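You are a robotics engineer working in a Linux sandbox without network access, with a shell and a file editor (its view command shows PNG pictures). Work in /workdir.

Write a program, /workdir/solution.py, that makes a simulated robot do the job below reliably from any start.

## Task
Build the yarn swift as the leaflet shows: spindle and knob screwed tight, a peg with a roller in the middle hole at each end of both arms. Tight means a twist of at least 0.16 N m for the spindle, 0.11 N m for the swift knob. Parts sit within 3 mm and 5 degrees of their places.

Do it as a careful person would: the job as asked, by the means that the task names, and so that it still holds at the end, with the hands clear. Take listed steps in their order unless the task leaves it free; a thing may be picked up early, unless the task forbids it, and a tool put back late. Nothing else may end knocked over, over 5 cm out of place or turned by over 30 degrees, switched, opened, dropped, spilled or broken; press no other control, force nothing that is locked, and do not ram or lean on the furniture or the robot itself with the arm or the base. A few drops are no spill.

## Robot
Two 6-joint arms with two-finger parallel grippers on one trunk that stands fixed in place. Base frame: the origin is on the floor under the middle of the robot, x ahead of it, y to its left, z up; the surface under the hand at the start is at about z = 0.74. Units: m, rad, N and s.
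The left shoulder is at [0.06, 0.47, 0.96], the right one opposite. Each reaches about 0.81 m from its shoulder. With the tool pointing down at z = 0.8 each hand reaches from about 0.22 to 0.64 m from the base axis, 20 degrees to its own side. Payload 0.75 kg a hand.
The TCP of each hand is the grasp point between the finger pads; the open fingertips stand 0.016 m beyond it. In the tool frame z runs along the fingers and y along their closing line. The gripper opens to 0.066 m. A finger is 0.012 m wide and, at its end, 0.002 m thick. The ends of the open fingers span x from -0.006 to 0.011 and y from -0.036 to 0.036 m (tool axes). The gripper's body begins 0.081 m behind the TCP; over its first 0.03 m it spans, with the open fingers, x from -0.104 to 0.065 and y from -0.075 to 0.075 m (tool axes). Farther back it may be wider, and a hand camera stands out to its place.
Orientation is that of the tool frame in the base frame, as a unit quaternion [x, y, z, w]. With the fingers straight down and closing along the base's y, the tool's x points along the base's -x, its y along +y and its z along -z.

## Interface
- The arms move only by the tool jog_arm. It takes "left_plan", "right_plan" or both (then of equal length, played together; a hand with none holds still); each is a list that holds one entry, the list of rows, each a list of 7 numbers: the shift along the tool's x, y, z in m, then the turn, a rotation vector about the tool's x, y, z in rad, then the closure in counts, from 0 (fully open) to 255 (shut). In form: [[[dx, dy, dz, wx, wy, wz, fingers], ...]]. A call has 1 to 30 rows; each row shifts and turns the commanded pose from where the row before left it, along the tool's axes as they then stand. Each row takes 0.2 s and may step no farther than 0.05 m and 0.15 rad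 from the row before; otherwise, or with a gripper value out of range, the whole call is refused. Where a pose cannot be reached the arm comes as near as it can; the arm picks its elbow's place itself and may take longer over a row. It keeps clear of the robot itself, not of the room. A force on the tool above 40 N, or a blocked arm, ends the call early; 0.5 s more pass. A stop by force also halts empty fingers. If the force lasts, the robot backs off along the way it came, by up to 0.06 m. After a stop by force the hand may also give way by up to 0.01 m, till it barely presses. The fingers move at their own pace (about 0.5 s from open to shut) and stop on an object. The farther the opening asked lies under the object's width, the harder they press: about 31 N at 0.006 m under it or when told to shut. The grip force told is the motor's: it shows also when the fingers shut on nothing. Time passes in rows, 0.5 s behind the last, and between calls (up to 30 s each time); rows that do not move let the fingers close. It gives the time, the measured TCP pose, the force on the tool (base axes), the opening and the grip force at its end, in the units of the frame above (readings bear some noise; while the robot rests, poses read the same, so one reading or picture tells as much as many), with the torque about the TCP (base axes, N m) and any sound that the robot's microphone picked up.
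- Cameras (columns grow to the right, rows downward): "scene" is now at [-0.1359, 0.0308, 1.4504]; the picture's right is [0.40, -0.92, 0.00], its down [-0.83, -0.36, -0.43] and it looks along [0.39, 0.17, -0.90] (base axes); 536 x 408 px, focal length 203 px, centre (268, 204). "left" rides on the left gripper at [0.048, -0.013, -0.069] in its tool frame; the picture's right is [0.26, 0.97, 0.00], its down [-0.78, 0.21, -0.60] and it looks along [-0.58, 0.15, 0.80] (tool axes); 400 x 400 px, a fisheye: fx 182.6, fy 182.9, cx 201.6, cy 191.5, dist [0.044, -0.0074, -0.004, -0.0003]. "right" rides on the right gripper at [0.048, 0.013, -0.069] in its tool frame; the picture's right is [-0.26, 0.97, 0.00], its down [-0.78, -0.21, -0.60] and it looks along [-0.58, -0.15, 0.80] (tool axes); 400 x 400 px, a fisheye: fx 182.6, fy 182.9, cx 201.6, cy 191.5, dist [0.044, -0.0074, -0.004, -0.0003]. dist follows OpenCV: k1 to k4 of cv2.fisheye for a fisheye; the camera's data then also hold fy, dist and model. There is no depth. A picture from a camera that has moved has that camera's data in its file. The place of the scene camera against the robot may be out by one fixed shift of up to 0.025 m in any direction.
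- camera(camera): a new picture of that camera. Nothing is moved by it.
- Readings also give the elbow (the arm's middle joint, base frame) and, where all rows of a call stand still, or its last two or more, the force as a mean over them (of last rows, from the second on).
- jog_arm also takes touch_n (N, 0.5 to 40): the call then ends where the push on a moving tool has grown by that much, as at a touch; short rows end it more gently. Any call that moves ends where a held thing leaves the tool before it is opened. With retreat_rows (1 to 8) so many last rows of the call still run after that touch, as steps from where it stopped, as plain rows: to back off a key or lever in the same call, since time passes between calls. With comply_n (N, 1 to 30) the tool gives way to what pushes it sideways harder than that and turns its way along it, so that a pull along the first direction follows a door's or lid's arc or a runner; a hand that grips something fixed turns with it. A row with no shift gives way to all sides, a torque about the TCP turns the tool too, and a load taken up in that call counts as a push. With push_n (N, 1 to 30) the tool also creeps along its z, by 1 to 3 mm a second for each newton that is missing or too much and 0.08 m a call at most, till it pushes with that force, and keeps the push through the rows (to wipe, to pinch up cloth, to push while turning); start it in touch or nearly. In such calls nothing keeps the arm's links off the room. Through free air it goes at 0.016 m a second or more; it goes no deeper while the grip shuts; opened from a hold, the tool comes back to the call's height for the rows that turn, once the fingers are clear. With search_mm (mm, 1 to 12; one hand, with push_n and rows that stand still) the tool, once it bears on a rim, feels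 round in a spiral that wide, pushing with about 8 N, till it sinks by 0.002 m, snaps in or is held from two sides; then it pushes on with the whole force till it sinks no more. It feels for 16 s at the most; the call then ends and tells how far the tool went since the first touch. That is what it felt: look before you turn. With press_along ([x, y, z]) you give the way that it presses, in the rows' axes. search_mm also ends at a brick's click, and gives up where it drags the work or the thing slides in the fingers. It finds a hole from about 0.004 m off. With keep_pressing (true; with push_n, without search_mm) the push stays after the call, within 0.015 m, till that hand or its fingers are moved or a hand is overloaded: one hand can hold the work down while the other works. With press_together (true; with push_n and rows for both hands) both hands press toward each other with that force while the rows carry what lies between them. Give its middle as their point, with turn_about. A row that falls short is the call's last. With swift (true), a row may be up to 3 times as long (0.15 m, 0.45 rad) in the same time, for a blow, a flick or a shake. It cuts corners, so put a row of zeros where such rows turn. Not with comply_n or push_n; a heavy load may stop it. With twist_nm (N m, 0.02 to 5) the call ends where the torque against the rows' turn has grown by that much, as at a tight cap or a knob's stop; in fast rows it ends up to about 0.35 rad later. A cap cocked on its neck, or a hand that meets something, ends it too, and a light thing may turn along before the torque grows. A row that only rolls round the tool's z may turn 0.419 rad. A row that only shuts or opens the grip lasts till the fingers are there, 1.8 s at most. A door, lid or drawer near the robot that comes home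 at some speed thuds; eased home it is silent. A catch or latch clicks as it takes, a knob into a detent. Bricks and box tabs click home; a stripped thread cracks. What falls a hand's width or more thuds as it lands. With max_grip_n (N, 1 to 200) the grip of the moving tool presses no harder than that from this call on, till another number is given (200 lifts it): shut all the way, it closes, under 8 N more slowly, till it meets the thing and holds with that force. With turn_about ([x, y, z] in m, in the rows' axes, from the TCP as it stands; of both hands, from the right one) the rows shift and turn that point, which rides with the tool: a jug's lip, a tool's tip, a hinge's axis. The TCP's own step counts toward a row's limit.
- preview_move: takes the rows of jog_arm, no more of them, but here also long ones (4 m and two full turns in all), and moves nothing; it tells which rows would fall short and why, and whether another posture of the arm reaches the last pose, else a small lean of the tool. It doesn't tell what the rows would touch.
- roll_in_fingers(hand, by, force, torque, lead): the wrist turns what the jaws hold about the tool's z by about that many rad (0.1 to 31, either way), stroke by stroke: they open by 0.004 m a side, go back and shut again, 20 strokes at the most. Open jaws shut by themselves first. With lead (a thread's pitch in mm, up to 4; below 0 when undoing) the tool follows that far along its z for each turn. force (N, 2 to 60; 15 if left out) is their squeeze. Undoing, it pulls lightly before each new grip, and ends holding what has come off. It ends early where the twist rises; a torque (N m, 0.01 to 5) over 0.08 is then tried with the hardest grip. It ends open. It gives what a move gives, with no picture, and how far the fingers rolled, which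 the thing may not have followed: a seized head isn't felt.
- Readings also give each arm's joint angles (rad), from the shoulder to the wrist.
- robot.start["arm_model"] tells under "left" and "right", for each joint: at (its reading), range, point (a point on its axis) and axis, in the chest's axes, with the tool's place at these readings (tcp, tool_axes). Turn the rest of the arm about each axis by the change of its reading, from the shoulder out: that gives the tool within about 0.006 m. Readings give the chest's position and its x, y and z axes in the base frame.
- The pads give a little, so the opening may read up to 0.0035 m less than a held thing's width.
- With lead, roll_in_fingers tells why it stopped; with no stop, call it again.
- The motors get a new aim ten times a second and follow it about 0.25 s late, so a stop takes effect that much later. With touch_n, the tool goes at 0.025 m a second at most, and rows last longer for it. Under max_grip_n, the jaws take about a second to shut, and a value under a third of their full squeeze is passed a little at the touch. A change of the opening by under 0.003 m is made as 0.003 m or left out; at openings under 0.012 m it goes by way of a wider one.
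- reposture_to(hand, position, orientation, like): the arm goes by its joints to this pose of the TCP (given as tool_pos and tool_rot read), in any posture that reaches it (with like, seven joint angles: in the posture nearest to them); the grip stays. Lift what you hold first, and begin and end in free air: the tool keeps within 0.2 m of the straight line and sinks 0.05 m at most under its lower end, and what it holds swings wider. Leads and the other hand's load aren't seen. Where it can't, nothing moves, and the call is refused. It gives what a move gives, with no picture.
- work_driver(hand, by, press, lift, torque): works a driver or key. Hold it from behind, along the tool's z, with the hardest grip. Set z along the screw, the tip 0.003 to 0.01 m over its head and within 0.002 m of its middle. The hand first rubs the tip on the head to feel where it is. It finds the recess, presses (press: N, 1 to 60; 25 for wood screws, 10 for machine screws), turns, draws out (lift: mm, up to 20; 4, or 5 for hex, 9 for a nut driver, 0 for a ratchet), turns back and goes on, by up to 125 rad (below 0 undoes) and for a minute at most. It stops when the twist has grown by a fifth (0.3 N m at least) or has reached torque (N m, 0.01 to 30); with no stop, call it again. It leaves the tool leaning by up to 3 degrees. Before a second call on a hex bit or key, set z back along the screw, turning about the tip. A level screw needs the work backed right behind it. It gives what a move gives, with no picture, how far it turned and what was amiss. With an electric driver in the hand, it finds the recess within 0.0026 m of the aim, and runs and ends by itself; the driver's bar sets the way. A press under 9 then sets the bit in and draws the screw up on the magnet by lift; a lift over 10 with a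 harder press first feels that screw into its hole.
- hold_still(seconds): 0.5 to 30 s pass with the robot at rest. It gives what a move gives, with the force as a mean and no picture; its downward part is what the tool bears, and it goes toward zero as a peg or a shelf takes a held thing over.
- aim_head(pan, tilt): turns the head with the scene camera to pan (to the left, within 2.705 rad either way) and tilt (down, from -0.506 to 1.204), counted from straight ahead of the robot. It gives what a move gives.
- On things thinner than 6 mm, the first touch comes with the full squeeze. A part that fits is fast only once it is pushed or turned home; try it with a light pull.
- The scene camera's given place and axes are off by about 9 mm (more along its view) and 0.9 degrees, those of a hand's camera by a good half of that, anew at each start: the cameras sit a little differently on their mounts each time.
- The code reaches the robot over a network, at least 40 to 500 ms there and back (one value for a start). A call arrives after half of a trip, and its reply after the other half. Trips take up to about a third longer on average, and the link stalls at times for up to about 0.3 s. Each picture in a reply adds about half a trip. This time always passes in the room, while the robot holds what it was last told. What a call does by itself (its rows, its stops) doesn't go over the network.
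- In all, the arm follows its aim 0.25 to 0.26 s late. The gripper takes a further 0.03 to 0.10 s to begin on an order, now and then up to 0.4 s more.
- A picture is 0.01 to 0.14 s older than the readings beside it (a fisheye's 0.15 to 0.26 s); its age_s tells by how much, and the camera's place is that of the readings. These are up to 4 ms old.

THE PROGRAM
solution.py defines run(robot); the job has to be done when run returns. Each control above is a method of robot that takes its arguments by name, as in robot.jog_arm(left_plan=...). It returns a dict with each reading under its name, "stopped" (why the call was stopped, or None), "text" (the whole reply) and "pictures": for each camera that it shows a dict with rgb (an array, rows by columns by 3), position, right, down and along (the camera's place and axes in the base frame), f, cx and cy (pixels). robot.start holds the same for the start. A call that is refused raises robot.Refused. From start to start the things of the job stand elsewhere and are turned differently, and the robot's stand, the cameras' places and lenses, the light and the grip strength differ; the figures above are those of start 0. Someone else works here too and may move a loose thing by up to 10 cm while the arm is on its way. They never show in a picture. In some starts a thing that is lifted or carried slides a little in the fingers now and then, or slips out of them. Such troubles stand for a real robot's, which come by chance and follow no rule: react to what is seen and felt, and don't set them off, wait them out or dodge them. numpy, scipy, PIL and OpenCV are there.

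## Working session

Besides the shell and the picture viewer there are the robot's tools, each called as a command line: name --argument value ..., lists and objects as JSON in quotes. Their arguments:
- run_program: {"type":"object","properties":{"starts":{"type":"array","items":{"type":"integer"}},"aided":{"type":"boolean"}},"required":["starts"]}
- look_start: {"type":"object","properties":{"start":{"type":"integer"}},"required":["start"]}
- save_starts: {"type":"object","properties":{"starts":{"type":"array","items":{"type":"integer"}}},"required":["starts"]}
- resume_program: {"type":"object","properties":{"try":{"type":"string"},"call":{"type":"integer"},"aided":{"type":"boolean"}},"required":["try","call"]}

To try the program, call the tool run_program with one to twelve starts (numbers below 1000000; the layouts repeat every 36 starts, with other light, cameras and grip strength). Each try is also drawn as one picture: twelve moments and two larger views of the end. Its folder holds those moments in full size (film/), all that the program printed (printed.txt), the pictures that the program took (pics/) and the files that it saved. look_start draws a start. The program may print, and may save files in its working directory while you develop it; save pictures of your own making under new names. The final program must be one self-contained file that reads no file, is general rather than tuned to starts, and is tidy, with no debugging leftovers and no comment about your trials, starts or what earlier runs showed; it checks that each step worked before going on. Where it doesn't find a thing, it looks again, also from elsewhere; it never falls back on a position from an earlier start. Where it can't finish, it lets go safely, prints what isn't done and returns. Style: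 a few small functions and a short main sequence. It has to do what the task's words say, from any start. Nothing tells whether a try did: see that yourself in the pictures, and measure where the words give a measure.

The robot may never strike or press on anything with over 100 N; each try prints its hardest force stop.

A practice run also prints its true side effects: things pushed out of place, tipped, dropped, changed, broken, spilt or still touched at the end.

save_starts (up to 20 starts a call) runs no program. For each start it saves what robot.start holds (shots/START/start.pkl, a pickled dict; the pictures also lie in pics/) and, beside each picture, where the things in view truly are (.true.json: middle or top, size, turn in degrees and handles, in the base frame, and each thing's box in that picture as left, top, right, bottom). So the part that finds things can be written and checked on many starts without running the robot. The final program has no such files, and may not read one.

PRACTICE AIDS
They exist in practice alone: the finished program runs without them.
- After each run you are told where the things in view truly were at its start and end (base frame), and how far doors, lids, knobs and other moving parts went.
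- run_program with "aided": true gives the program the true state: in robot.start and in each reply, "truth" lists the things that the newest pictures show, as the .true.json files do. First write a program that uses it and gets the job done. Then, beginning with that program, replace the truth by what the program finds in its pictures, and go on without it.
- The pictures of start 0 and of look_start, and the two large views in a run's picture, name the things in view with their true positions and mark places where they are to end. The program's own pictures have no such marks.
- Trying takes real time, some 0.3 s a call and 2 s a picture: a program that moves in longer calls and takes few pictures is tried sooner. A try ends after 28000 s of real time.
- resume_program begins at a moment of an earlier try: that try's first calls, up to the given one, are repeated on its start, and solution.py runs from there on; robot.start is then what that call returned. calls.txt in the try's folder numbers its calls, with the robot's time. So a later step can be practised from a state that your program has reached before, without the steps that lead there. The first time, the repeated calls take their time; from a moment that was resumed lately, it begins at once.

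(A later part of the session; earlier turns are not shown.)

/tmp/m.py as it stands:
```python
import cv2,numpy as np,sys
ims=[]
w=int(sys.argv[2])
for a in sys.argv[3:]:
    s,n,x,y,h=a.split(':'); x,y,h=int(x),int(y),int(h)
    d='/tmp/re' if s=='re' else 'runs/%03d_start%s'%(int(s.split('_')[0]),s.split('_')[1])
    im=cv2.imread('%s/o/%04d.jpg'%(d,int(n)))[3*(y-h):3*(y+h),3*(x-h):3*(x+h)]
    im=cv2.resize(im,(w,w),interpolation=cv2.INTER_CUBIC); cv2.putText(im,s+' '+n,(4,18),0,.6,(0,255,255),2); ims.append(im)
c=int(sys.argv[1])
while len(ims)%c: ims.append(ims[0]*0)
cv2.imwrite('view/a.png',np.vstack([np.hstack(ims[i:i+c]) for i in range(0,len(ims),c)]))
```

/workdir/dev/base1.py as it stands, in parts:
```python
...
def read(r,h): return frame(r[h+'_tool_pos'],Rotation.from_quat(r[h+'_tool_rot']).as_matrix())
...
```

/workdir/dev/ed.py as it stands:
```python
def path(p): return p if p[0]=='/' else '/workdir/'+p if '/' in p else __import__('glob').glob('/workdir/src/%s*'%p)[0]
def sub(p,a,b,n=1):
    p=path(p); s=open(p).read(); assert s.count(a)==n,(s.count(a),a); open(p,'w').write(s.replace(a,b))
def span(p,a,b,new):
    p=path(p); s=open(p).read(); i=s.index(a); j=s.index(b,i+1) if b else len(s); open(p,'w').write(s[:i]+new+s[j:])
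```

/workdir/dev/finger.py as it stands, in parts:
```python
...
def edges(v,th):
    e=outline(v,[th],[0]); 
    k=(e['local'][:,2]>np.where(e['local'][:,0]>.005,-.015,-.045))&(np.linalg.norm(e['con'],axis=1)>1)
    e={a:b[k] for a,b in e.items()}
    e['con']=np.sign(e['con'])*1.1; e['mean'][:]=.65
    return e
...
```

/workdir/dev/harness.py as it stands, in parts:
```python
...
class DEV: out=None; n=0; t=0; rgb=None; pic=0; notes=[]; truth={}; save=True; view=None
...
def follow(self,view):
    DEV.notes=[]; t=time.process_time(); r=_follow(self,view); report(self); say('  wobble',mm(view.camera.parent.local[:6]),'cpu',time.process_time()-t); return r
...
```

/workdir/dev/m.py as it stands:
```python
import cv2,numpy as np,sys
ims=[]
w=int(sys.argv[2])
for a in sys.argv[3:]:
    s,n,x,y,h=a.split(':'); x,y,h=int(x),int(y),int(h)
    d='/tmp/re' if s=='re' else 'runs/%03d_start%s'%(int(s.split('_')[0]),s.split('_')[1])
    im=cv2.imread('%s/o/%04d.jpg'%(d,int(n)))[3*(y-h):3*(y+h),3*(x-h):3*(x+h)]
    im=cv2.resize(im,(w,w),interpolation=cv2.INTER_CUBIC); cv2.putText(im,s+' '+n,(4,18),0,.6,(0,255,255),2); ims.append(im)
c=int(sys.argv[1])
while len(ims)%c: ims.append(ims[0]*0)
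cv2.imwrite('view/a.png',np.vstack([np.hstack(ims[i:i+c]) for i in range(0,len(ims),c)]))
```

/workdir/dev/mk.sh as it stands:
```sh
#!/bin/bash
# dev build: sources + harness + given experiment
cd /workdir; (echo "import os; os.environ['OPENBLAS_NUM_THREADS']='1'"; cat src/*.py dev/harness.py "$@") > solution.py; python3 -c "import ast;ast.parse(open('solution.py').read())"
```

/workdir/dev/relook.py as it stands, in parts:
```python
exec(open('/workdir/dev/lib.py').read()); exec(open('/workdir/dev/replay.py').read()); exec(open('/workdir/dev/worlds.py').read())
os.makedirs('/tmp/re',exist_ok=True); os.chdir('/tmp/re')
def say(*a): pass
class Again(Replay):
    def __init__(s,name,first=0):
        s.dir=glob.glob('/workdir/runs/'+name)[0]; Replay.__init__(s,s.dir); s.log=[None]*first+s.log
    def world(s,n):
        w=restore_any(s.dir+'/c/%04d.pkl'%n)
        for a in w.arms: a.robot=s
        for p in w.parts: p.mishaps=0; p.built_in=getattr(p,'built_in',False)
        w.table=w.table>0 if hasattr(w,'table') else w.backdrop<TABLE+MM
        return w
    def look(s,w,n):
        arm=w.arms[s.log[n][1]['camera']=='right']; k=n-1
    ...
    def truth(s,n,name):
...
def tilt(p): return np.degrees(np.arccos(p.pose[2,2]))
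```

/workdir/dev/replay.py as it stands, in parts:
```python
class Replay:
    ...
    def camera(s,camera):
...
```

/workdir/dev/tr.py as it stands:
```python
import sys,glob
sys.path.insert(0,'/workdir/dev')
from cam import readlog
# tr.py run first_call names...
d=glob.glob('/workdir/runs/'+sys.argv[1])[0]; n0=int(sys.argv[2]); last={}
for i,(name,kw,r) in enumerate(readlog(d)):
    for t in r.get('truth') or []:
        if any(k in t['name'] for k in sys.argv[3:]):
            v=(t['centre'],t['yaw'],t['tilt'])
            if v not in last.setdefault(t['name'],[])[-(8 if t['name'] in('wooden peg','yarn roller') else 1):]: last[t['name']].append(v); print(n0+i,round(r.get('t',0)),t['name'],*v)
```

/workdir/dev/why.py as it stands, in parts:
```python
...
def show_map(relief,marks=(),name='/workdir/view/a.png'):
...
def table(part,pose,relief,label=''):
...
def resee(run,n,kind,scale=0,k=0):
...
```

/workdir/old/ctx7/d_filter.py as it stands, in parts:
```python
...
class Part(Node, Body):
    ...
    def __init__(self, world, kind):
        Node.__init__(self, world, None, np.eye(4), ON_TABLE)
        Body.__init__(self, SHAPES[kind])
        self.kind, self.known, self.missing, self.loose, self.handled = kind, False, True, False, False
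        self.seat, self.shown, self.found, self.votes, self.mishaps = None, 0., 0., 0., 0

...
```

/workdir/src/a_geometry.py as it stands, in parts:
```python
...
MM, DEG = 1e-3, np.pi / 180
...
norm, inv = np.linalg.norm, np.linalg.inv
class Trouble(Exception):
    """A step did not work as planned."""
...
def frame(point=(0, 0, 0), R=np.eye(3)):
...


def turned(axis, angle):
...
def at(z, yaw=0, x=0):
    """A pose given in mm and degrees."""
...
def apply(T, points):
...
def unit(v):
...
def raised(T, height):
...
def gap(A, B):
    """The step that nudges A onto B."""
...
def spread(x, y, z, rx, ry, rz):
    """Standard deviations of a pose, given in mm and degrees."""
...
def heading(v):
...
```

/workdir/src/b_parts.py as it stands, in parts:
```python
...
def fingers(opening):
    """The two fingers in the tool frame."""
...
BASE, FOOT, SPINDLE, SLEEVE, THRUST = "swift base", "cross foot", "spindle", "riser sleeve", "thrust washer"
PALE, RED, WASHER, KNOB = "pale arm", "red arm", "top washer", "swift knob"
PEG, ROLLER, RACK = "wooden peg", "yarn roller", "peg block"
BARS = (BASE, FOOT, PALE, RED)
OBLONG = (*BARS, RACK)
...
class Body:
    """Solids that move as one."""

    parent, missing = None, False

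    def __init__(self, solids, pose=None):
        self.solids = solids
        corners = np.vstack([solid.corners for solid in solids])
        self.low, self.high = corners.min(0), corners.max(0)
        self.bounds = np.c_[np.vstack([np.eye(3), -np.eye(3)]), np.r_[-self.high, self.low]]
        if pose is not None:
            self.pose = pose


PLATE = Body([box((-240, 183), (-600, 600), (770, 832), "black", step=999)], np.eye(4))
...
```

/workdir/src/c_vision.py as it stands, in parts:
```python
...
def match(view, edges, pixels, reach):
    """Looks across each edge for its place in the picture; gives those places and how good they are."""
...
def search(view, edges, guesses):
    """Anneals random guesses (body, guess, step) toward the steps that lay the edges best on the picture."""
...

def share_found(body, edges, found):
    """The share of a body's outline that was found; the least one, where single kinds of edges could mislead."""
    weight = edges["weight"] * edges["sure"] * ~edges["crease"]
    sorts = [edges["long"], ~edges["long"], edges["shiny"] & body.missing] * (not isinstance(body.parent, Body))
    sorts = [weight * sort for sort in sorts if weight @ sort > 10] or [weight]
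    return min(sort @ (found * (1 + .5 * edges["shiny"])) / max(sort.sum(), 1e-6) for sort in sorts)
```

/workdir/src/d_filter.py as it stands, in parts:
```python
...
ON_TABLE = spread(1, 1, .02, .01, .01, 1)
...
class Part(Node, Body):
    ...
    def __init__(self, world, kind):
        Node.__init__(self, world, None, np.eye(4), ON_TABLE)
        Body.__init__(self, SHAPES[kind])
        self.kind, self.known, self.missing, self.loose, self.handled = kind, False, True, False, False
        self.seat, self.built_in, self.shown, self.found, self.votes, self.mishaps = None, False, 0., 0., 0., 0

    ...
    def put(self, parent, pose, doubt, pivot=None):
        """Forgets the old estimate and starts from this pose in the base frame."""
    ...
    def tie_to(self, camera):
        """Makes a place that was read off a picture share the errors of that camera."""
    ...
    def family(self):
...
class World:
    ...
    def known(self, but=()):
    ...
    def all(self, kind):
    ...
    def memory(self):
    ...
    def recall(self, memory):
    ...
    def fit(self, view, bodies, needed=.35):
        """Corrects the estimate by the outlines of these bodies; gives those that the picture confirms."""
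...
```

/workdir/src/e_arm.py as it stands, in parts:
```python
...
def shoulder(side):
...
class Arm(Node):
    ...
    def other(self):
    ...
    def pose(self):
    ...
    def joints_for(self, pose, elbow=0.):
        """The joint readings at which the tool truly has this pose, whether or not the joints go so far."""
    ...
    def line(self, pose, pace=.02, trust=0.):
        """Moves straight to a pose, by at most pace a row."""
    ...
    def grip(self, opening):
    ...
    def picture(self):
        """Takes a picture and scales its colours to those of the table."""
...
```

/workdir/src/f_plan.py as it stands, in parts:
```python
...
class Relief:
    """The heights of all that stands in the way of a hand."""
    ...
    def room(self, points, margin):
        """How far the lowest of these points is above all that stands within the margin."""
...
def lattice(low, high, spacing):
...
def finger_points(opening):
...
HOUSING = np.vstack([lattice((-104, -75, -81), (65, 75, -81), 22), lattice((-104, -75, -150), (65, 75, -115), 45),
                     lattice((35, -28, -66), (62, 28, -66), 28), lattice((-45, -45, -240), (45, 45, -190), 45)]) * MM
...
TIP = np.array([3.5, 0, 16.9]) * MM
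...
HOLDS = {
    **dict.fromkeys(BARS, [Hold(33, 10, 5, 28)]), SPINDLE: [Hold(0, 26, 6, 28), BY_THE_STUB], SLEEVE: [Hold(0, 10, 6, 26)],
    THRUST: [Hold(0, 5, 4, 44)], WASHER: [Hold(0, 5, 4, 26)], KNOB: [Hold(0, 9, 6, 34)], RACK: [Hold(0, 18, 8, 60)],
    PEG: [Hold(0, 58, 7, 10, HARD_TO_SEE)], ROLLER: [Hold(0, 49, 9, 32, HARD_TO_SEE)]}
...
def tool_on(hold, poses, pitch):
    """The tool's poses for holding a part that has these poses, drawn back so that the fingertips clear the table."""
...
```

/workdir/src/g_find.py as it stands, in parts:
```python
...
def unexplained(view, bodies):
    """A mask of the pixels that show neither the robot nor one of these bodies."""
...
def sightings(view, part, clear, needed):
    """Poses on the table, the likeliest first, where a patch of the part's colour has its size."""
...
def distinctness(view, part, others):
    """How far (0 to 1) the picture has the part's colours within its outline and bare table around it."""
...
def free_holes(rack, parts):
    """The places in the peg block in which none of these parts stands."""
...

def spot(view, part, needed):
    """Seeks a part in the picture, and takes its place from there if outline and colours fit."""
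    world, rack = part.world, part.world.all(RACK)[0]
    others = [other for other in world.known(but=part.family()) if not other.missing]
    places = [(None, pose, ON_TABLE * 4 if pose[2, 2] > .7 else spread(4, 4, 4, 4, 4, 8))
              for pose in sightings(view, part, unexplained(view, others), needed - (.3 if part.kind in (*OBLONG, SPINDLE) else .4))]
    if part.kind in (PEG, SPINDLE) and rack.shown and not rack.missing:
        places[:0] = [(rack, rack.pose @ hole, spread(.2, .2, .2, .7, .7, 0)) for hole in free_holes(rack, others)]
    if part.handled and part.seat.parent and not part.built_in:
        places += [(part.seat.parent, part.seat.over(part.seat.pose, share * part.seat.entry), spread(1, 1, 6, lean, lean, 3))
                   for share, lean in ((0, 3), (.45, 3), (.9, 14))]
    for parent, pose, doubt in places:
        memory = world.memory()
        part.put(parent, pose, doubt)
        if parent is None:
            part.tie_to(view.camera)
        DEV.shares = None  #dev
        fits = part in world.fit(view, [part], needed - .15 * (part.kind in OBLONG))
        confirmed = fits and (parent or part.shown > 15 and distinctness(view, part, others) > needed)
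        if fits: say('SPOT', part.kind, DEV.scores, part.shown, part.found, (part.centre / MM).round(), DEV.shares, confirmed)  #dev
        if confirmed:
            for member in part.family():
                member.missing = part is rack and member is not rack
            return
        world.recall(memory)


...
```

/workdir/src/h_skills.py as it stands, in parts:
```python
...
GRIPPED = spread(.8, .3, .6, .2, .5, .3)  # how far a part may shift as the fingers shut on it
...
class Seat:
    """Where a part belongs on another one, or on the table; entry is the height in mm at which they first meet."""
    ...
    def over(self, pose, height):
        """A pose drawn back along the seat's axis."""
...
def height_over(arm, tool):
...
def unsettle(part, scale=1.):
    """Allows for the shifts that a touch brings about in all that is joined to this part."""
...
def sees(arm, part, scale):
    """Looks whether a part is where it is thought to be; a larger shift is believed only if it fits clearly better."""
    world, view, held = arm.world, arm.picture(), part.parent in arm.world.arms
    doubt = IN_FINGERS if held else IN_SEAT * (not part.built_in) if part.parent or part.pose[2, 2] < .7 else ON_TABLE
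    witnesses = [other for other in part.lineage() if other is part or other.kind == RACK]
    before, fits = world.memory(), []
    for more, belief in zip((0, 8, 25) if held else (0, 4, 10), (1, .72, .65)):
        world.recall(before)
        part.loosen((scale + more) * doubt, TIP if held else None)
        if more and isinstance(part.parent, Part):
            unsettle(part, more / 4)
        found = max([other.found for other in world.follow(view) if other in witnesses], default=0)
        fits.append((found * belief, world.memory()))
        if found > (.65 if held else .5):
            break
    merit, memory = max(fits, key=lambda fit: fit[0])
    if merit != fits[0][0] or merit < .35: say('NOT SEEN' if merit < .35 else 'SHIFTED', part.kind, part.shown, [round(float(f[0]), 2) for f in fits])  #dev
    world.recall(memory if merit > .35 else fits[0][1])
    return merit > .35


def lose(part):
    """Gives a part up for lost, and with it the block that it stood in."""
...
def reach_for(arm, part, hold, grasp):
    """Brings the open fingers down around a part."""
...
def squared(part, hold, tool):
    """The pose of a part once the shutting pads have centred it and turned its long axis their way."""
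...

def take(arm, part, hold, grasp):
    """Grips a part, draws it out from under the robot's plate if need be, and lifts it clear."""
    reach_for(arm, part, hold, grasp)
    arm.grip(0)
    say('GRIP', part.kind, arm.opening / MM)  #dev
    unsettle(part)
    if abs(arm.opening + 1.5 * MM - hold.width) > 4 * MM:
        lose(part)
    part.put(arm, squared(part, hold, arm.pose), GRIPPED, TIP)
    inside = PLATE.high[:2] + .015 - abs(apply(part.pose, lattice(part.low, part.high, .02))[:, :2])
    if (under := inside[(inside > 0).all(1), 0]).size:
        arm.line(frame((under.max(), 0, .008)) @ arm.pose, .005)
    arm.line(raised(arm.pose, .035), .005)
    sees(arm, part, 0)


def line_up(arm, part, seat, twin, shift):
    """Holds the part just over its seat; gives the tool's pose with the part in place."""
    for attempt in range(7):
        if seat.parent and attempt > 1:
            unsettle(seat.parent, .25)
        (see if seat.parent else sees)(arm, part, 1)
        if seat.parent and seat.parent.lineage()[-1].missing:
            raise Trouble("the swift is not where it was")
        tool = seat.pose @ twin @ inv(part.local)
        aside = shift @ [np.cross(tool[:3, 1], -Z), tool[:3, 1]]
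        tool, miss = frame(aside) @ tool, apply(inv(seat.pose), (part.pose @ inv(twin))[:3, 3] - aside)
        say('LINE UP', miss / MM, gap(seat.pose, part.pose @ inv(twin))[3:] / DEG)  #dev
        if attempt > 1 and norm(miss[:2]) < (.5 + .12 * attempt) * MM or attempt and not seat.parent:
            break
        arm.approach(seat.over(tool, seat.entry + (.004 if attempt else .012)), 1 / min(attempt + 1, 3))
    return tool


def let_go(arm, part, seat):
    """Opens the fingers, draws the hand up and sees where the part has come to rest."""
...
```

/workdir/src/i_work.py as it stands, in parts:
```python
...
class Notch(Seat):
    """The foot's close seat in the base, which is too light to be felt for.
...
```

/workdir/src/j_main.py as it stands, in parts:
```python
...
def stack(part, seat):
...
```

View /workdir/view/a.png

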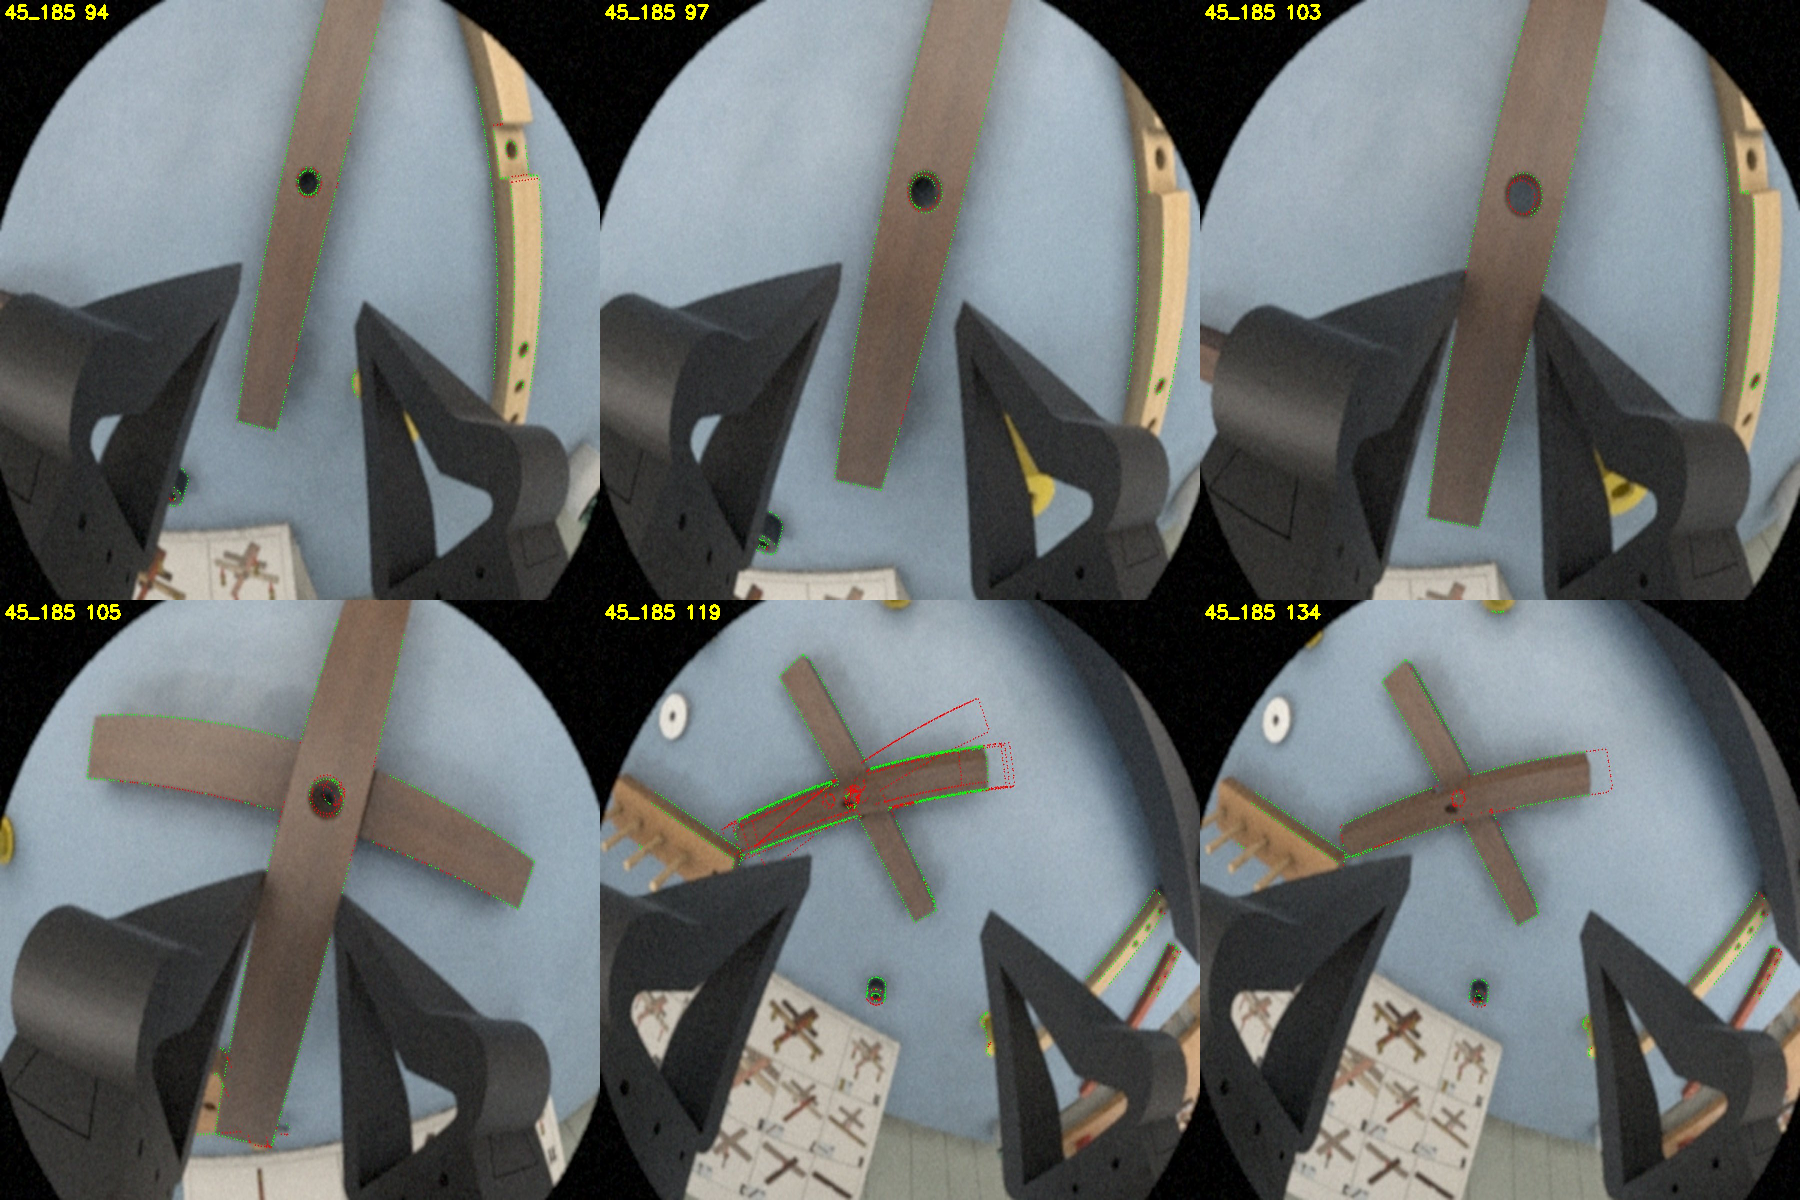

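```bash
cd /workdir && cat > dev/pivot.py <<'E'
import glob,pickle,sys,re,numpy as np
from scipy.spatial.transform import Rotation
def load(d):
    f=open(d+'/log.pkl','rb'); L=[]
    while True:
        try: n,k,r=pickle.load(f); r.pop('pictures',None); L.append((n,k,r))
        except EOFError: return L
for d in sorted(sum([glob.glob('/workdir/runs/'+g) for g in sys.argv[1:]],[])):
    try: L=load(d)
    except Exception: continue
    out=[]; pitch=0; dz=0
    for l in open(d+'/log.txt'):
        m=re.search(r'route .* (left|right) pitch (\S+)',l)
        if m: hand,pitch=m[1],float(m[2])
        m=re.match(r'\[(\d+) \d+\] GRIP (swift base|cross foot|pale arm|red arm) (\S+)',l)
        if m and float(m[3])>20:
            n=int(m[1]); tl=[]
            for k in range(n+1,min(n+6,len(L))):
                tl+=[t['tilt'] for t in L[k][2].get('truth') or [] if t['name']==m[2]]
            r=L[n][2]
            out.append('%s p%d F%.0f z%.0f t%s'%(m[2].replace('swift ','').replace('cross ','')[:1],pitch,r[hand+'_finger_force'],r[hand+'_tool_pos'][2]*1e3-740,max(tl,default=-1)))
    print(d[14:],' | '.join(out))
E
python3 dev/pivot.py '03[78]_*' '04[0-5]_*'
```

```text
037_start132 b p0 F29 z22 t1 | f p10 F29 z17 t0 | f p0 F29 z36 t9 | f p10 F29 z29 t17 | p p0 F29 z21 t1 | r p10 F29 z21 t1
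037_start133 b p0 F33 z21 t1 | f p10 F32 z20 t1 | p p0 F34 z21 t0 | r p10 F33 z20 t0
037_start134 b p0 F34 z20 t1 | f p0 F33 z22 t1 | p p0 F33 z21 t1 | r p0 F33 z21 t0
037_start135 b p0 F25 z22 t1 | f p0 F24 z20 t1
037_start136 b p0 F22 z19 t-1 | f p10 F22 z19 t-1 | p p0 F21 z20 t-1 | r p10 F22 z19 t-1
037_start137 b p0 F27 z22 t1 | f p0 F28 z21 t1 | f p0 F28 z28 t5 | f p0 F27 z32 t13 | f p10 F27 z32 t13 | f p10 F27 z30 t10 | f p10 F27 z31 t12 | f p0 F27 z32 t13 | f p0 F27 z33 t14 | f p10 F27 z23 t1 | p p0 F27 z22 t1 | r p10 F26 z20 t4
037_start138 b p0 F33 z22 t1 | f p10 F33 z19 t1
037_start139 b p0 F32 z20 t1 | f p0 F32 z23 t1 | p p0 F32 z23 t1 | p p0 F32 z87 t2 | r p10 F32 z23 t2
037_start140 b p0 F21 z21 t0 | f p10 F21 z19 t0 | p p0 F21 z19 t1 | r p0 F21 z22 t1 | r p0 F21 z21 t3
037_start141 b p0 F33 z21 t4 | f p0 F34 z20 t1 | p p0 F33 z22 t1 | r p10 F33 z18 t4 | r p10 F32 z89 t2
037_start142 
037_start143 b p0 F34 z20 t1 | f p0 F33 z20 t0 | f p10 F33 z35 t4 | p p0 F32 z22 t1 | r p-10 F33 z21 t2
038_start121 b p0 F30 z21 t1 | f p0 F29 z21 t1 | p p0 F29 z21 t0 | r p10 F29 z20 t1
038_start135 b p0 F25 z22 t0 | f p0 F24 z19 t1 | p p0 F25 z20 t1 | r p0 F24 z21 t2
038_start136 b p0 F22 z19 t1 | f p10 F22 z19 t5 | p p0 F22 z20 t1 | r p10 F22 z19 t1
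038_start137 b p0 F27 z22 t1 | f p10 F27 z20 t1 | p p0 F27 z22 t1 | r p0 F27 z20 t1
038_start138 b p0 F33 z20 t0 | f p10 F33 z20 t1
038_start141 b p0 F33 z19 t1 | f p0 F32 z21 t1 | p p0 F33 z23 t1 | r p10 F33 z21 t5
038_start142 b p-10 F31 z25 t1 | f p-10 F31 z24 t0 | f p-10 F31 z27 t0
038_start143 b p0 F33 z21 t1 | f p0 F32 z20 t1 | p p0 F33 z20 t1 | r p-10 F33 z18 t1
040_start121 b p0 F29 z20 t1 | f p0 F30 z21 t20
040_start137 b p0 F27 z20 t1 | f p0 F27 z20 t20
040_start138 b p0 F34 z21 t0 | f p0 F33 z19 t20
040_start142 b p-10 F31 z26 t1 | f p-10 F31 z23 t20
041_start121 b p0 F30 z21 t1 | f p0 F29 z21 t1
041_start133 b p0 F33 z22 t0 | f p0 F33 z22 t1
041_start138 b p0 F32 z20 t0 | f p0 F33 z20 t1
041_start141 b p0 F33 z21 t1 | f p10 F33 z20 t1
042_start144 b p0 F29 z22 t2 | f p10 F29 z21 t1 | p p0 F29 z21 t1 | r p0 F29 z20 t1
042_start157 b p0 F33 z21 t0 | f p0 F33 z20 t1 | p p0 F33 z21 t1 | r p10 F33 z20 t1
042_start158 f p0 F34 z20 t0 | p p0 F33 z22 t1 | r p0 F33 z20 t1
042_start161 b p0 F33 z19 t1 | f p0 F33 z20 t1 | p p0 F33 z21 t1 | r p10 F33 z20 t16
042_start162 b p20 F31 z21 t1 | f p0 F30 z19 t1 | p p-10 F31 z20 t5 | r p10 F31 z20 t0
042_start163 b p28 F26 z16 t31 | f p0 F25 z20 t1 | p p-20 F25 z17 t1 | r p0 F24 z22 t1
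042_start164 b p0 F23 z22 t1 | f p0 F23 z21 t4 | p p0 F23 z21 t1 | r p0 F23 z22 t1
042_start174 b p0 F29 z20 t0 | f p10 F29 z20 t1 | p p0 F29 z21 t1 | r p0 F29 z19 t1
043_start142 b p-10 F31 z26 t0 | f p-10 F30 z23 t0
043_start178 b p-10 F32 z25 t0 | f p-10 F32 z23 t2
044_start145 b p0 F33 z20 t1 | f p10 F33 z18 t1 | p p0 F33 z20 t1 | r p10 F33 z23 t1
044_start146 b p0 F21 z18 t0 | f p0 F21 z19 t1 | p p0 F21 z22 t1 | r p0 F21 z21 t1
044_start147 b p10 F26 z20 t1 | f p0 F26 z20 t1 | p p0 F26 z21 t1 | r p0 F26 z20 t1
044_start148 b p0 F23 z21 t1 | f p10 F23 z20 t0 | p p0 F22 z21 t0 | r p0 F24 z22 t1
044_start149 b p0 F33 z20 t0 | f p0 F33 z21 t1 | p p0 F33 z21 t11
044_start150 b p0 F33 z19 t0 | f p0 F33 z20 t0 | f p0 F33 z21 t0 | p p0 F32 z21 t8 | r p10 F33 z23 t1
044_start151 b p0 F32 z22 t1 | f p-10 F32 z21 t1 | p p-10 F32 z26 t2 | r p0 F32 z22 t1
044_start152 b p0 F33 z20 t0 | f p0 F33 z22 t1 | p p0 F33 z18 t1 | r p10 F33 z16 t1
045_start153 b p0 F30 z19 t1 | f p10 F30 z20 t0 | p p0 F29 z21 t1 | r p0 F29 z22 t0
045_start154 b p0 F33 z21 t1 | f p0 F33 z19 t1 | p p0 F32 z21 t1 | r p0 F33 z20 t1
045_start155 b p0 F33 z22 t1 | f p0 F32 z21 t1 | p p0 F33 z21 t1 | r p0 F33 z21 t1
045_start156 b p0 F28 z20 t1 | f p10 F28 z19 t5 | p p0 F28 z21 t1 | r p0 F28 z22 t1
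045_start159 b p0 F33 z20 t0 | f p0 F33 z20 t1
045_start160 b p0 F33 z20 t1 | f p0 F33 z20 t1 | p p0 F33 z22 t1 | r p0 F33 z22 t1
045_start185 b p0 F30 z18 t1 | f p10 F30 z19 t13
045_start214 b p-10 F24 z27 t0 | f p0 F24 z22 t1 | p p0 F24 z24 t1 | r p0 F24 z22 t2
```

```bash
cd /workdir && H=12 dev/l 45 159 410 420 | cut -c1-150; ls runs/045_start159/o | tail -3; cat > /tmp/a.py <<'E'
exec(open('/workdir/dev/why.py').read())
A=Again('045_start159')
np.set_printoptions(precision=2)
w=A.world(417); a=w.arms[1]; s=w.all(WASHER)[0]; s.local=frame((.731,-.16,.74)); print(a.local[6:])
R=Relief(w,but=w.known())
h=heading(s.centre-shoulder(-1))
for pitch in (35,40,45,50,55,60,65):
  for sg in (1,-1):
    T=tool_on(HOLDS[WASHER][0],s.pose@turned(Z,h+np.pi*(sg>0)),sg*pitch*DEG)
    print(sg*pitch,a.joints_for(T),'house',round(R.room(apply(T,HOUSING),.004)/MM),'tips',round(R.room(apply(T,finger_points(.04)),0)/MM,1),round(R.room(apply(T,finger_points(.04)),0.006)/MM,1), (inv(T)@s.pose)[:3,3]/MM)
cv2.imwrite('/workdir/view/a.png',show_map(Relief(w),[s.centre]))
E
python3 /tmp/a.py;  python3 dev/m.py 2 600 45_159:414:200:200:200 45_159:418:200:200:200
```

```text
[414 667] TROUBLE the top washer is not where it was thought to be
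[415 669] MISSING ['top washer']
[418 672] route top washer 1000.0 stop 0 left pitch 0.0 width 26.0
[418 672] route top washer 1000.0 stop 0 left pitch 0.0 width 26.0
[418 672] route top washer 1000.0 stop 0 left pitch 0.0 width 26.0
[418 672] route top washer 1000.0 stop 0 left pitch 0.0 width 26.0
[418 672] FAILED no hand can get the top washer to its place
0411.jpg
0414.jpg
0418.jpg
[-0.01  0.   -0.01 -0.01 -0.03  0.08  0.   -0.01 -0.02 -0.01  0.    0.  ]
35 [0.43 1.44 0.2  0.01 0.92 3.06] house 22 tips 1.0 1.0 [ 0.63 -0.   19.54]
-35 [ 0.43  1.44  0.2   0.01  0.93 -0.09] house 38 tips 1.0 1.0 [ 6.37  0.   19.61]
40 [0.43 1.46 0.2  0.01 0.81 3.05] house 10 tips 1.0 1.0 [ 0.29 -0.   19.62]
-40 [ 0.43  1.46  0.2   0.01  0.82 -0.09] house 30 tips 1.0 1.0 [ 6.71  0.   19.7 ]
45 [0.43 1.31 0.56 0.02 0.52 3.05] house -2 tips 1.0 1.0 [-0.04  0.   19.68]
-45 [ 0.43  1.34  0.47  0.02  0.57 -0.09] house 22 tips 1.0 1.0 [ 7.04 -0.   19.78]
50 [0.43 1.25 0.73 0.03 0.32 3.04] house -15 tips 1.0 1.0 [-0.33  0.   19.73]
-50 [ 0.43  1.27  0.68  0.02  0.35 -0.1 ] house 13 tips 1.0 1.0 [ 7.33 -0.   19.85]
55 [0.43 1.23 0.83 0.06 0.15 3.01] house -27 tips 1.0 1.0 [-0.6   0.   19.77]
-55 [ 0.43  1.23  0.8   0.05  0.18 -0.12] house 5 tips 0.9 0.9 [ 7.6   0.   19.77]
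60 [0.43 1.23 0.9  3.01 0.06 0.06] house -39 tips 0.8 0.8 [-0.83  0.   19.4 ]
-60 [ 0.43  1.22  0.88  2.87  0.04 -2.95] house -4 tips 0.7 0.7 [ 7.83 -0.   19.4 ]
65 [ 0.43  1.24  0.94  3.11  0.21 -0.05] house -51 tips 0.6 0.6 [-1.03 -0.   19.01]
-65 [0.43 1.23 0.93 3.11 0.19 3.1 ] house -13 tips 0.5 0.5 [ 8.03 -0.   19.01]
```

```bash
cd /workdir && python3 dev/tr.py 042_start163 0 "swift base" | head -9; echo; python3 dev/tr.py 042_start161 0 "red arm" | head -9; echo; python3 dev/tr.py 044_start150 0 "cross foot" | head -6;  python3 dev/tr.py 044_start150 0 "pale arm" | head -7; echo; python3 dev/tr.py 037_start140 0 "red arm" | head -6; echo; python3 dev/tr.py 045_start156 0 "cross foot" | head -12; grep -l "left the tool" runs/0[34]*/log.txt | wc -l;  for f in $(grep -l "left the tool" runs/03[5-9]*/log.txt runs/04*/log.txt); do echo $f $(grep "GRIP\|TROUBLE stopped\|FINISHED\|FAILED" $f | grep -B1 "stopped\|FINISHED\|FAILED" | grep -v "^--" | cut -d' ' -f3-5 | tr '\n' ';' | cut -c1-150); done
```

```text
0 0 swift base [0.556, 0.12, 0.75] -22.0 0
58 141 swift base [0.555, 0.121, 0.781] -22.0 0
59 0 swift base [0.554, 0.121, 0.781] -22.0 0
60 148 swift base [0.385, 0.168, 0.876] 165.0 31
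61 152 swift base [0.42, 0.133, 0.783] -132.0 0
62 0 swift base [0.42, 0.133, 0.782] -132.0 0
63 154 swift base [0.417, 0.134, 0.759] -132.0 0
65 156 swift base [0.418, 0.132, 0.75] -132.0 0
66 158 swift base [0.419, 0.132, 0.75] -132.0 0

0 0 red arm [0.598, 0.724, 0.75] 155.0 0
499 788 red arm [0.599, 0.725, 0.75] 155.0 0
500 790 red arm [0.597, 0.725, 0.781] 155.0 1
502 797 red arm [0.569, 0.474, 0.819] 28.0 16
503 804 red arm [0.527, 0.297, 0.863] -108.0 13
504 808 red arm [0.435, 0.139, 0.891] 160.0 1
506 811 red arm [0.435, 0.137, 0.869] 160.0 1
508 814 red arm [0.433, 0.138, 0.859] 159.0 0
510 816 red arm [0.434, 0.139, 0.85] 160.0 0

0 0 cross foot [0.4, 0.39, 0.75] 159.0 0
108 221 cross foot [0.4, 0.388, 0.75] 159.0 0
109 224 cross foot [0.399, 0.388, 0.75] 160.0 0
126 248 cross foot [0.399, 0.387, 0.75] 160.0 0
127 250 cross foot [0.4, 0.387, 0.784] 160.0 0
129 253 cross foot [0.396, 0.191, 0.804] 160.0 0
0 0 pale arm [0.417, 0.596, 0.75] 2.0 0
652 1037 pale arm [0.417, 0.595, 0.75] 1.0 0
653 1040 pale arm [0.415, 0.593, 0.783] 2.0 0
654 0 pale arm [0.416, 0.593, 0.783] 2.0 0
655 1045 pale arm [0.399, 0.21, 0.881] -111.0 8
657 1048 pale arm [0.399, 0.208, 0.864] -111.0 0
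659 1051 pale arm [0.401, 0.206, 0.86] -111.0 0

0 0 red arm [0.477, 0.729, 0.75] -3.0 0
480 754 red arm [0.477, 0.729, 0.75] -4.0 0
481 757 red arm [0.476, 0.727, 0.78] -4.0 1
482 0 red arm [0.476, 0.727, 0.781] -4.0 1
483 759 red arm [0.475, 0.723, 0.75] -4.0 0
501 784 red arm [0.473, 0.721, 0.78] -4.0 1

0 0 cross foot [0.404, 0.483, 0.75] 13.0 0
102 190 cross foot [0.401, 0.483, 0.782] 13.0 1
104 197 cross foot [0.431, 0.327, 0.792] -124.0 5
105 200 cross foot [0.401, 0.21, 0.805] 175.0 1
107 203 cross foot [0.402, 0.208, 0.783] 175.0 0
110 207 cross foot [0.401, 0.21, 0.821] 175.0 1
111 213 cross foot [0.4, 0.209, 0.805] -5.0 1
113 216 cross foot [0.4, 0.208, 0.779] -5.0 1
115 219 cross foot [0.402, 0.206, 0.776] -5.0 0
117 221 cross foot [0.403, 0.207, 0.775] -5.0 0
118 0 cross foot [0.403, 0.207, 0.774] -5.0 0
119 224 cross foot [0.403, 0.206, 0.775] -5.0 0
6
runs/037_start136/log.txt GRIP yarn roller;TROUBLE stopped in;
runs/037_start140/log.txt GRIP red arm;TROUBLE stopped in;GRIP yarn roller;FINISHED real 3886;
runs/044_start149/log.txt GRIP spindle 26.7;TROUBLE stopped in;GRIP pale arm;FAILED too much;
runs/044_start150/log.txt GRIP cross foot;TROUBLE stopped in;GRIP spindle 26.8;TROUBLE stopped in;GRIP yarn roller;FINISHED real 3340;
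runs/045_start185/log.txt GRIP cross foot;TROUBLE stopped in;GRIP cross foot;FAILED too much;
```

```bash
cd /workdir && cat > /tmp/e.py <<'E'
exec(open('/workdir/dev/ed.py').read())
span('h_','def take(','def line_up','''def lift(arm, part):
    """Lifts a gripped part, first drawing it out if it lies under the robot's plate; gives how far it slid in the fingers."""
    points, gripped = lattice(part.low, part.high, .02), part.local
    inside = PLATE.high[:2] + .015 - abs(apply(part.pose, points)[:, :2])
    if (under := inside[(inside > 0).all(1), 0]).size:
        arm.line(frame((under.max(), 0, .008)) @ arm.pose, .005)
    arm.line(raised(arm.pose, .035), .005)
    sees(arm, part, 0)
    return norm(apply(part.local - gripped, points), axis=1).max()


def take(arm, part, hold, grasp):
    """Grips a part and lifts it; if it slides in the fingers, it goes back on the table."""
    reach_for(arm, part, hold, grasp)
    arm.grip(0)
    say('GRIP', part.kind, arm.opening / MM)  #dev
    unsettle(part)
    if abs(arm.opening + 1.5 * MM - hold.width) > 4 * MM:
        lose(part)
    place, tool = Seat(part.parent, part.local), arm.pose
    part.put(arm, squared(part, hold, tool), GRIPPED, TIP)
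    if lift(arm, part) > .012 and not place.parent:
        arm.line(raised(arm.pose, -height_over(arm, tool)), .005)
        let_go(arm, part, place)
        raise Trouble(f"the {part.kind} slides in the fingers")


''')
span('c_','def share_found',None,'''def share_found(body, edges, found):
    """The share of a body's outline that was found. Of a loose one, each kind of edge must fit, more so if it is sought."""
    weight = edges["weight"] * edges["sure"] * ~edges["crease"]
    sorts = [edges["long"], ~edges["long"], edges["shiny"] & body.missing & (not body.parent)] * (not body.built_in)
    sorts = [weight * sort for sort in sorts if weight @ sort > 10] or [weight]
    shares = [sort @ (found * (1 + .5 * edges["shiny"])) / max(sort.sum(), 1e-6) for sort in sorts]
    return min(shares) if body.missing else np.sqrt(min(shares) * max(shares))


''')
sub('b_','parent, missing = None, False','parent, missing, built_in = None, False, False')
sub('d_','self.seat, self.built_in, self.shown, self.found, self.votes, self.mishaps = None, False, 0., 0., 0., 0','self.seat, self.shown, self.found, self.votes, self.mishaps = None, 0., 0., 0., 0')
E
python3 /tmp/e.py; cat > /tmp/a.py <<'E'
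exec(open('/workdir/dev/why.py').read())
def say(*a):
    if a[0] in('SHIFTED','NOT SEEN'): print(*a)
for run,n,k in (('045_start185',103,FOOT),('045_start185',105,FOOT),('045_start156',108,FOOT),('041_start121',69,BASE),('044_start147',63,BASE),('044_start150',85,BASE),('042_start161',96,BASE),('042_start163',64,BASE),('042_start144',70,BASE),('041_start121',76,FOOT),('044_start151',76,FOOT),('045_start214',110,FOOT)):
    w,p=resee(run,n,k); t=Again(run).truth(n,k)[0]; print('    ',(p.centre-t['centre'])/MM,round(tilt(p),1),t['tilt'])
E
python3 /tmp/a.py | cut -c1-200
```

```text
SHIFTED cross foot 273.14091785747 [0.36, 0.44, 0.42]
045_start185 103 True [('cross ', 271, 0.61), ('pale a', 175, 1.0)]
     [0.4 1.8 0.9] 5.5 6
SHIFTED cross foot 250.2952945524642 [0.0, 0.33, 0.42]
045_start185 105 True [('cross ', 250, 0.64), ('swift ', 286, 0.68), ('spindl', 17, 0.19), ('peg bl', 30, 0.59)]
     [-0.7  0.2  0.4] 12.9 13
045_start156 108 True [('cross ', 222, 0.51), ('swift ', 260, 0.69), ('top wa', 66, 0.97), ('yarn r', 15, 0.95), ('peg bl', 11, 0.78)]
     [-1.9  0.9 -0.9] 0.3 0
041_start121 69 True [('swift ', 300, 0.42), ('riser ', 70, 0.94), ('top wa', 28, 0.96), ('swift ', 27, 1.0), ('yarn r', 60, 0.94), ('yarn r', 85, 0.97), ('yarn r', 49, 0.85)]
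     [ 2.3 -1.1  0. ] 0.0 0
044_start147 63 True [('swift ', 294, 0.52), ('cross ', 161, 0.99), ('riser ', 18, 0.73), ('swift ', 41, 0.96), ('yarn r', 61, 0.74), ('yarn r', 32, 0.8), ('yarn r', 45, 0.86)]
     [ 2.2 -1.9  0.9] 0.6 0
044_start150 85 True [('swift ', 276, 0.5), ('top wa', 19, 0.84), ('swift ', 18, 1.0), ('yarn r', 51, 0.67), ('yarn r', 68, 0.79), ('yarn r', 30, 0.78)]
     [ 2.1 -3.3  0. ] 0.4 0
042_start161 96 True [('swift ', 306, 0.55), ('thrust', 13, 0.92), ('swift ', 34, 1.0), ('yarn r', 104, 0.94), ('yarn r', 60, 0.95)]
     [-1.2 -2.8  0. ] 0.0 0
042_start163 64 True [('cross ', 149, 0.31), ('swift ', 333, 0.64)]
     [ 2.7 -4.9  0.9] 0.2 0
042_start144 70 True [('swift ', 255, 0.56), ('yarn r', 63, 0.81)]
     [ 8.5 -1.9  0.8] 0.4 1
NOT SEEN cross foot 235.8947545040487 [0.0, 0.0, 0.0]
041_start121 76 False [('cross ', 254, 0.0), ('pale a', 255, 0.97), ('red ar', 125, 1.0)]
     [73.3 18.  -0. ] 0.0 0
NOT SEEN cross foot 369.05752210068243 [0.0, 0.0, 0.0]
044_start151 76 False [('cross ', 260, 0.0), ('pale a', 195, 0.99)]
     [-82.3 -34.2   0. ] 0.0 0
NOT SEEN cross foot 459.9631874763526 [0.0, 0.0, 0.0]
045_start214 110 False [('cross ', 233, 0.0), ('pale a', 292, 0.85), ('red ar', 240, 1.0)]
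     [65.3 32.9 -0. ] 0.0 0
```

```bash
cd /workdir && cat > /tmp/a.py <<'E'
exec(open('/workdir/dev/why.py').read())
DEV.save=False
A=Again('045_start185')
for n in (119,134,151,153,156,167,169):
    w=A.world(n-1); arm=w.arms[A.log[n][1]['camera']=='right']; A.i=n-1; view=arm.picture(); w.follow(view)
    p=w.all(FOOT)[0]; p.missing=True; t=A.truth(n,FOOT)[0]
    others=[o for o in w.known(but=[p]) if not o.missing]
    S=sightings(view,p,unexplained(view,others),.2); print(n,DEV.scores,t['centre'],t['yaw'],t['tilt'])
    for pose in S[:2]:
      for name,up,roll,d in (('flat',0,0,ON_TABLE*4),('wide',.012,0,spread(4,4,5,10,10,4)),('r+',.014,25,spread(4,4,4,5,5,4)),('r-',.014,-25,spread(4,4,4,5,5,4))):
        m=w.memory(); c=apply(pose,.01*Z); s=view.camera.pose[:3,3]-c
        p.put(None,frame(s/s[2]*up)@pose@frame(.01*Z)@turned(X,roll*DEG)@frame(-.01*Z),d); p.tie_to(view.camera); w.fit(view,[p],0.05)
        print('   ',name,round(p.found,2),((p.centre-t['centre'])/MM).round(),round(tilt(p)),round(distinctness(view,p,others),2),end=''); w.recall(m)
      print()
E
python3 /tmp/a.py | cut -c1-220
```

```text
119 [0.61, 0.6, 0.5] [0.406, 0.147, 0.764] 142.0 27
    flat 0.31 [ -5.   2. -14.] 0 0.63    wide 0.61 [ 0. -0.  0.] 17 0.96    r+ 0.75 [ 0.  0. -1.] 24 0.96    r- 0.33 [0. 0. 2.] 31 0.95
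    flat 0.31 [ -5.   2. -14.] 0 0.63    wide 0.62 [ 0. -0.  1.] 15 0.96    r+ 0.76 [ 0.  0. -1.] 24 0.96    r- 0.4 [0. 0. 1.] 32 0.94
134 [0.6, 0.59, 0.52] [0.407, 0.148, 0.764] 142.0 25
    flat 0.27 [ -5.   2. -14.] 0 0.63    wide 0.63 [-0.  0. -1.] 16 0.95    r+ 0.88 [ 0.  1. -2.] 24 0.96    r- 0.35 [ 1. -0.  2.] 31 0.94
    flat 0.26 [ -5.   2. -14.] 0 0.63    wide 0.62 [-0.  0.  0.] 15 0.95    r+ 0.85 [ 0.  1. -1.] 24 0.96    r- 0.37 [0. 0. 1.] 32 0.94
151 [0.62, 0.57, 0.5] [0.414, 0.155, 0.764] 131.0 26
    flat 0.28 [  5.   0. -14.] 0 0.73    wide 0.71 [-0.  0. -2.] 23 0.97    r+ 0.71 [-0.  0. -1.] 24 0.97    r- 0.3 [ 0. -1.  3.] 33 0.96
    flat 0.41 [  5.   0. -14.] 0 0.73    wide 0.74 [-0.  0. -2.] 23 0.97    r+ 0.75 [-0.  0. -2.] 24 0.97    r- 0.26 [ 0. -1.  3.] 33 0.96
153 [0.65, 0.58, 0.49] [0.414, 0.155, 0.764] 131.0 26
    flat 0.15 [ -9.   6. -14.] 0 0.57    wide 0.02 [-11.  13.  -2.] 0 0.73    r+ 0.61 [-1.  1. -2.] 24 0.94    r- 0.32 [1. 3. 2.] 28 0.83
    flat 0.17 [ -9.   6. -14.] 0 0.57    wide 0.43 [-1. -3. 23.] 6 0.87    r+ 0.6 [-1.  2. -2.] 23 0.94    r- 0.31 [4. 5. 1.] 26 0.72
156 [0.28, 0.24, 0.24] [0.414, 0.155, 0.764] 131.0 26
    flat 0.21 [  5.   6. -14.] 0 0.89    wide 0.72 [ 1. -4.  2.] 26 0.95    r+ 0.66 [ 0. -6.  5.] 27 0.95    r- 0.34 [-1. -9.  8.] 32 0.94
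    flat 0.22 [  6.   6. -14.] 0 0.89    wide 0.64 [ 1. -3.  2.] 26 0.95    r+ 0.64 [ 0. -6.  4.] 27 0.95    r- 0.33 [-1. -9.  7.] 32 0.94
167 [0.25, 0.24, 0.24] [0.414, 0.155, 0.764] 131.0 26
    flat 0.3 [  3.   7. -14.] 0 0.97    wide 0.77 [ 1.  2. -5.] 23 0.98    r+ 0.86 [ 0.  1. -1.] 24 0.98    r- 0.58 [-1. -2.  5.] 28 0.94
    flat 0.01 [-24.  36. -14.] 0 0.78    wide 0.0 [-30.  33.  -2.] 0 0.76    r+ 0.04 [-31.  33.   0.] 25 0.75    r- 0.0 [-31.  33.   0.] 25 0.78
169 [0.66, 0.54, 0.52] [0.414, 0.155, 0.764] 131.0 26
    flat 0.24 [  5.  -1. -14.] 0 0.6    wide 0.45 [ 1.  1. -0.] 7 0.85    r+ 0.65 [ 1.  0. -1.] 26 0.87    r- 0.47 [2. 1. 2.] 19 0.88
    flat 0.27 [  5.  -2. -14.] 0 0.58    wide 0.5 [2. 0. 3.] 6 0.85    r+ 0.64 [ 1.  0. -1.] 25 0.87    r- 0.44 [ 2.  1. -0.] 17 0.87
```

```bash
cd /workdir && cat > /tmp/e.py <<'E'
exec(open('/workdir/dev/ed.py').read())
span('g_','def spot(','        memory = world.memory()','''def guesses(view, part, others, needed):
    """Where a part may be, and how surely: in the block, on the table, about its seat, or askew on another part."""
    rack, seat = part.world.all(RACK)[0], part.seat
    if part.kind in (PEG, SPINDLE) and rack.shown and not rack.missing:
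        for hole in free_holes(rack, others):
            yield rack, rack.pose @ hole, spread(.2, .2, .2, .7, .7, 0)
    poses = sightings(view, part, unexplained(view, others), needed - (.3 if part.kind in (*OBLONG, SPINDLE) else .4))
    for pose in poses:
        yield None, pose, ON_TABLE * 4 if pose[2, 2] > .7 else spread(4, 4, 4, 4, 4, 8)
    if part.handled and seat.parent and not part.built_in:
        for share, lean in ((0, 3), (.45, 3), (.9, 14)):
            yield seat.parent, seat.over(seat.pose, share * seat.entry), spread(1, 1, 6, lean, lean, 3)
    if part.handled and part.kind in BARS:
        for pose in poses:
            yield None, frame(.014 * unit(gap(pose, view.camera.pose)[:3])) @ pose, spread(4, 4, 5, 10, 10, 4)


def spot(view, part, needed):
    """Seeks a part in the picture, and takes its place from there if outline and colours fit."""
    world = part.world
    others = [other for other in world.known(but=part.family()) if not other.missing]
    for parent, pose, doubt in guesses(view, part, others, needed):
''')
sub('g_','member.missing = part is rack and member is not rack','member.missing = part.kind == RACK and member is not part')
sub('h_','if part.parent or part.pose[2, 2] < .7 else ON_TABLE','if part.parent or part.pose[2, 2] < .995 else ON_TABLE')
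E
python3 /tmp/e.py; cat > /tmp/x.py <<'E'
RESUME='045_start185/c/0118.pkl'
def t(world):
    base, foot = world.all(BASE) + world.all(FOOT)
    stack(foot, Notch(base, at(0, 90), 20))
STEPS=[t]
E
bash dev/mk.sh /tmp/x.py; grep -n "guesses" src/*.py | cut -c1-80
```

```text
src/c_vision.py:169:def search(view, edges, guesses):
src/c_vision.py:170:    """Anneals random guesses (body, guess, step) toward the
src/c_vision.py:176:    doubt = np.std(moved(some, guesses[:, :50]) - some["pixe
src/c_vision.py:177:    best, scale, count = np.zeros_like(guesses[:, :1]), 1., 
src/c_vision.py:179:        guesses = np.roll(guesses, 7, axis=1)
src/c_vision.py:180:        steps = np.concatenate([best, best[:, np.arange(coun
src/g_find.py:84:def guesses(view, part, others, needed):
src/g_find.py:105:    for parent, pose, doubt in guesses(view, part, others, nee
```

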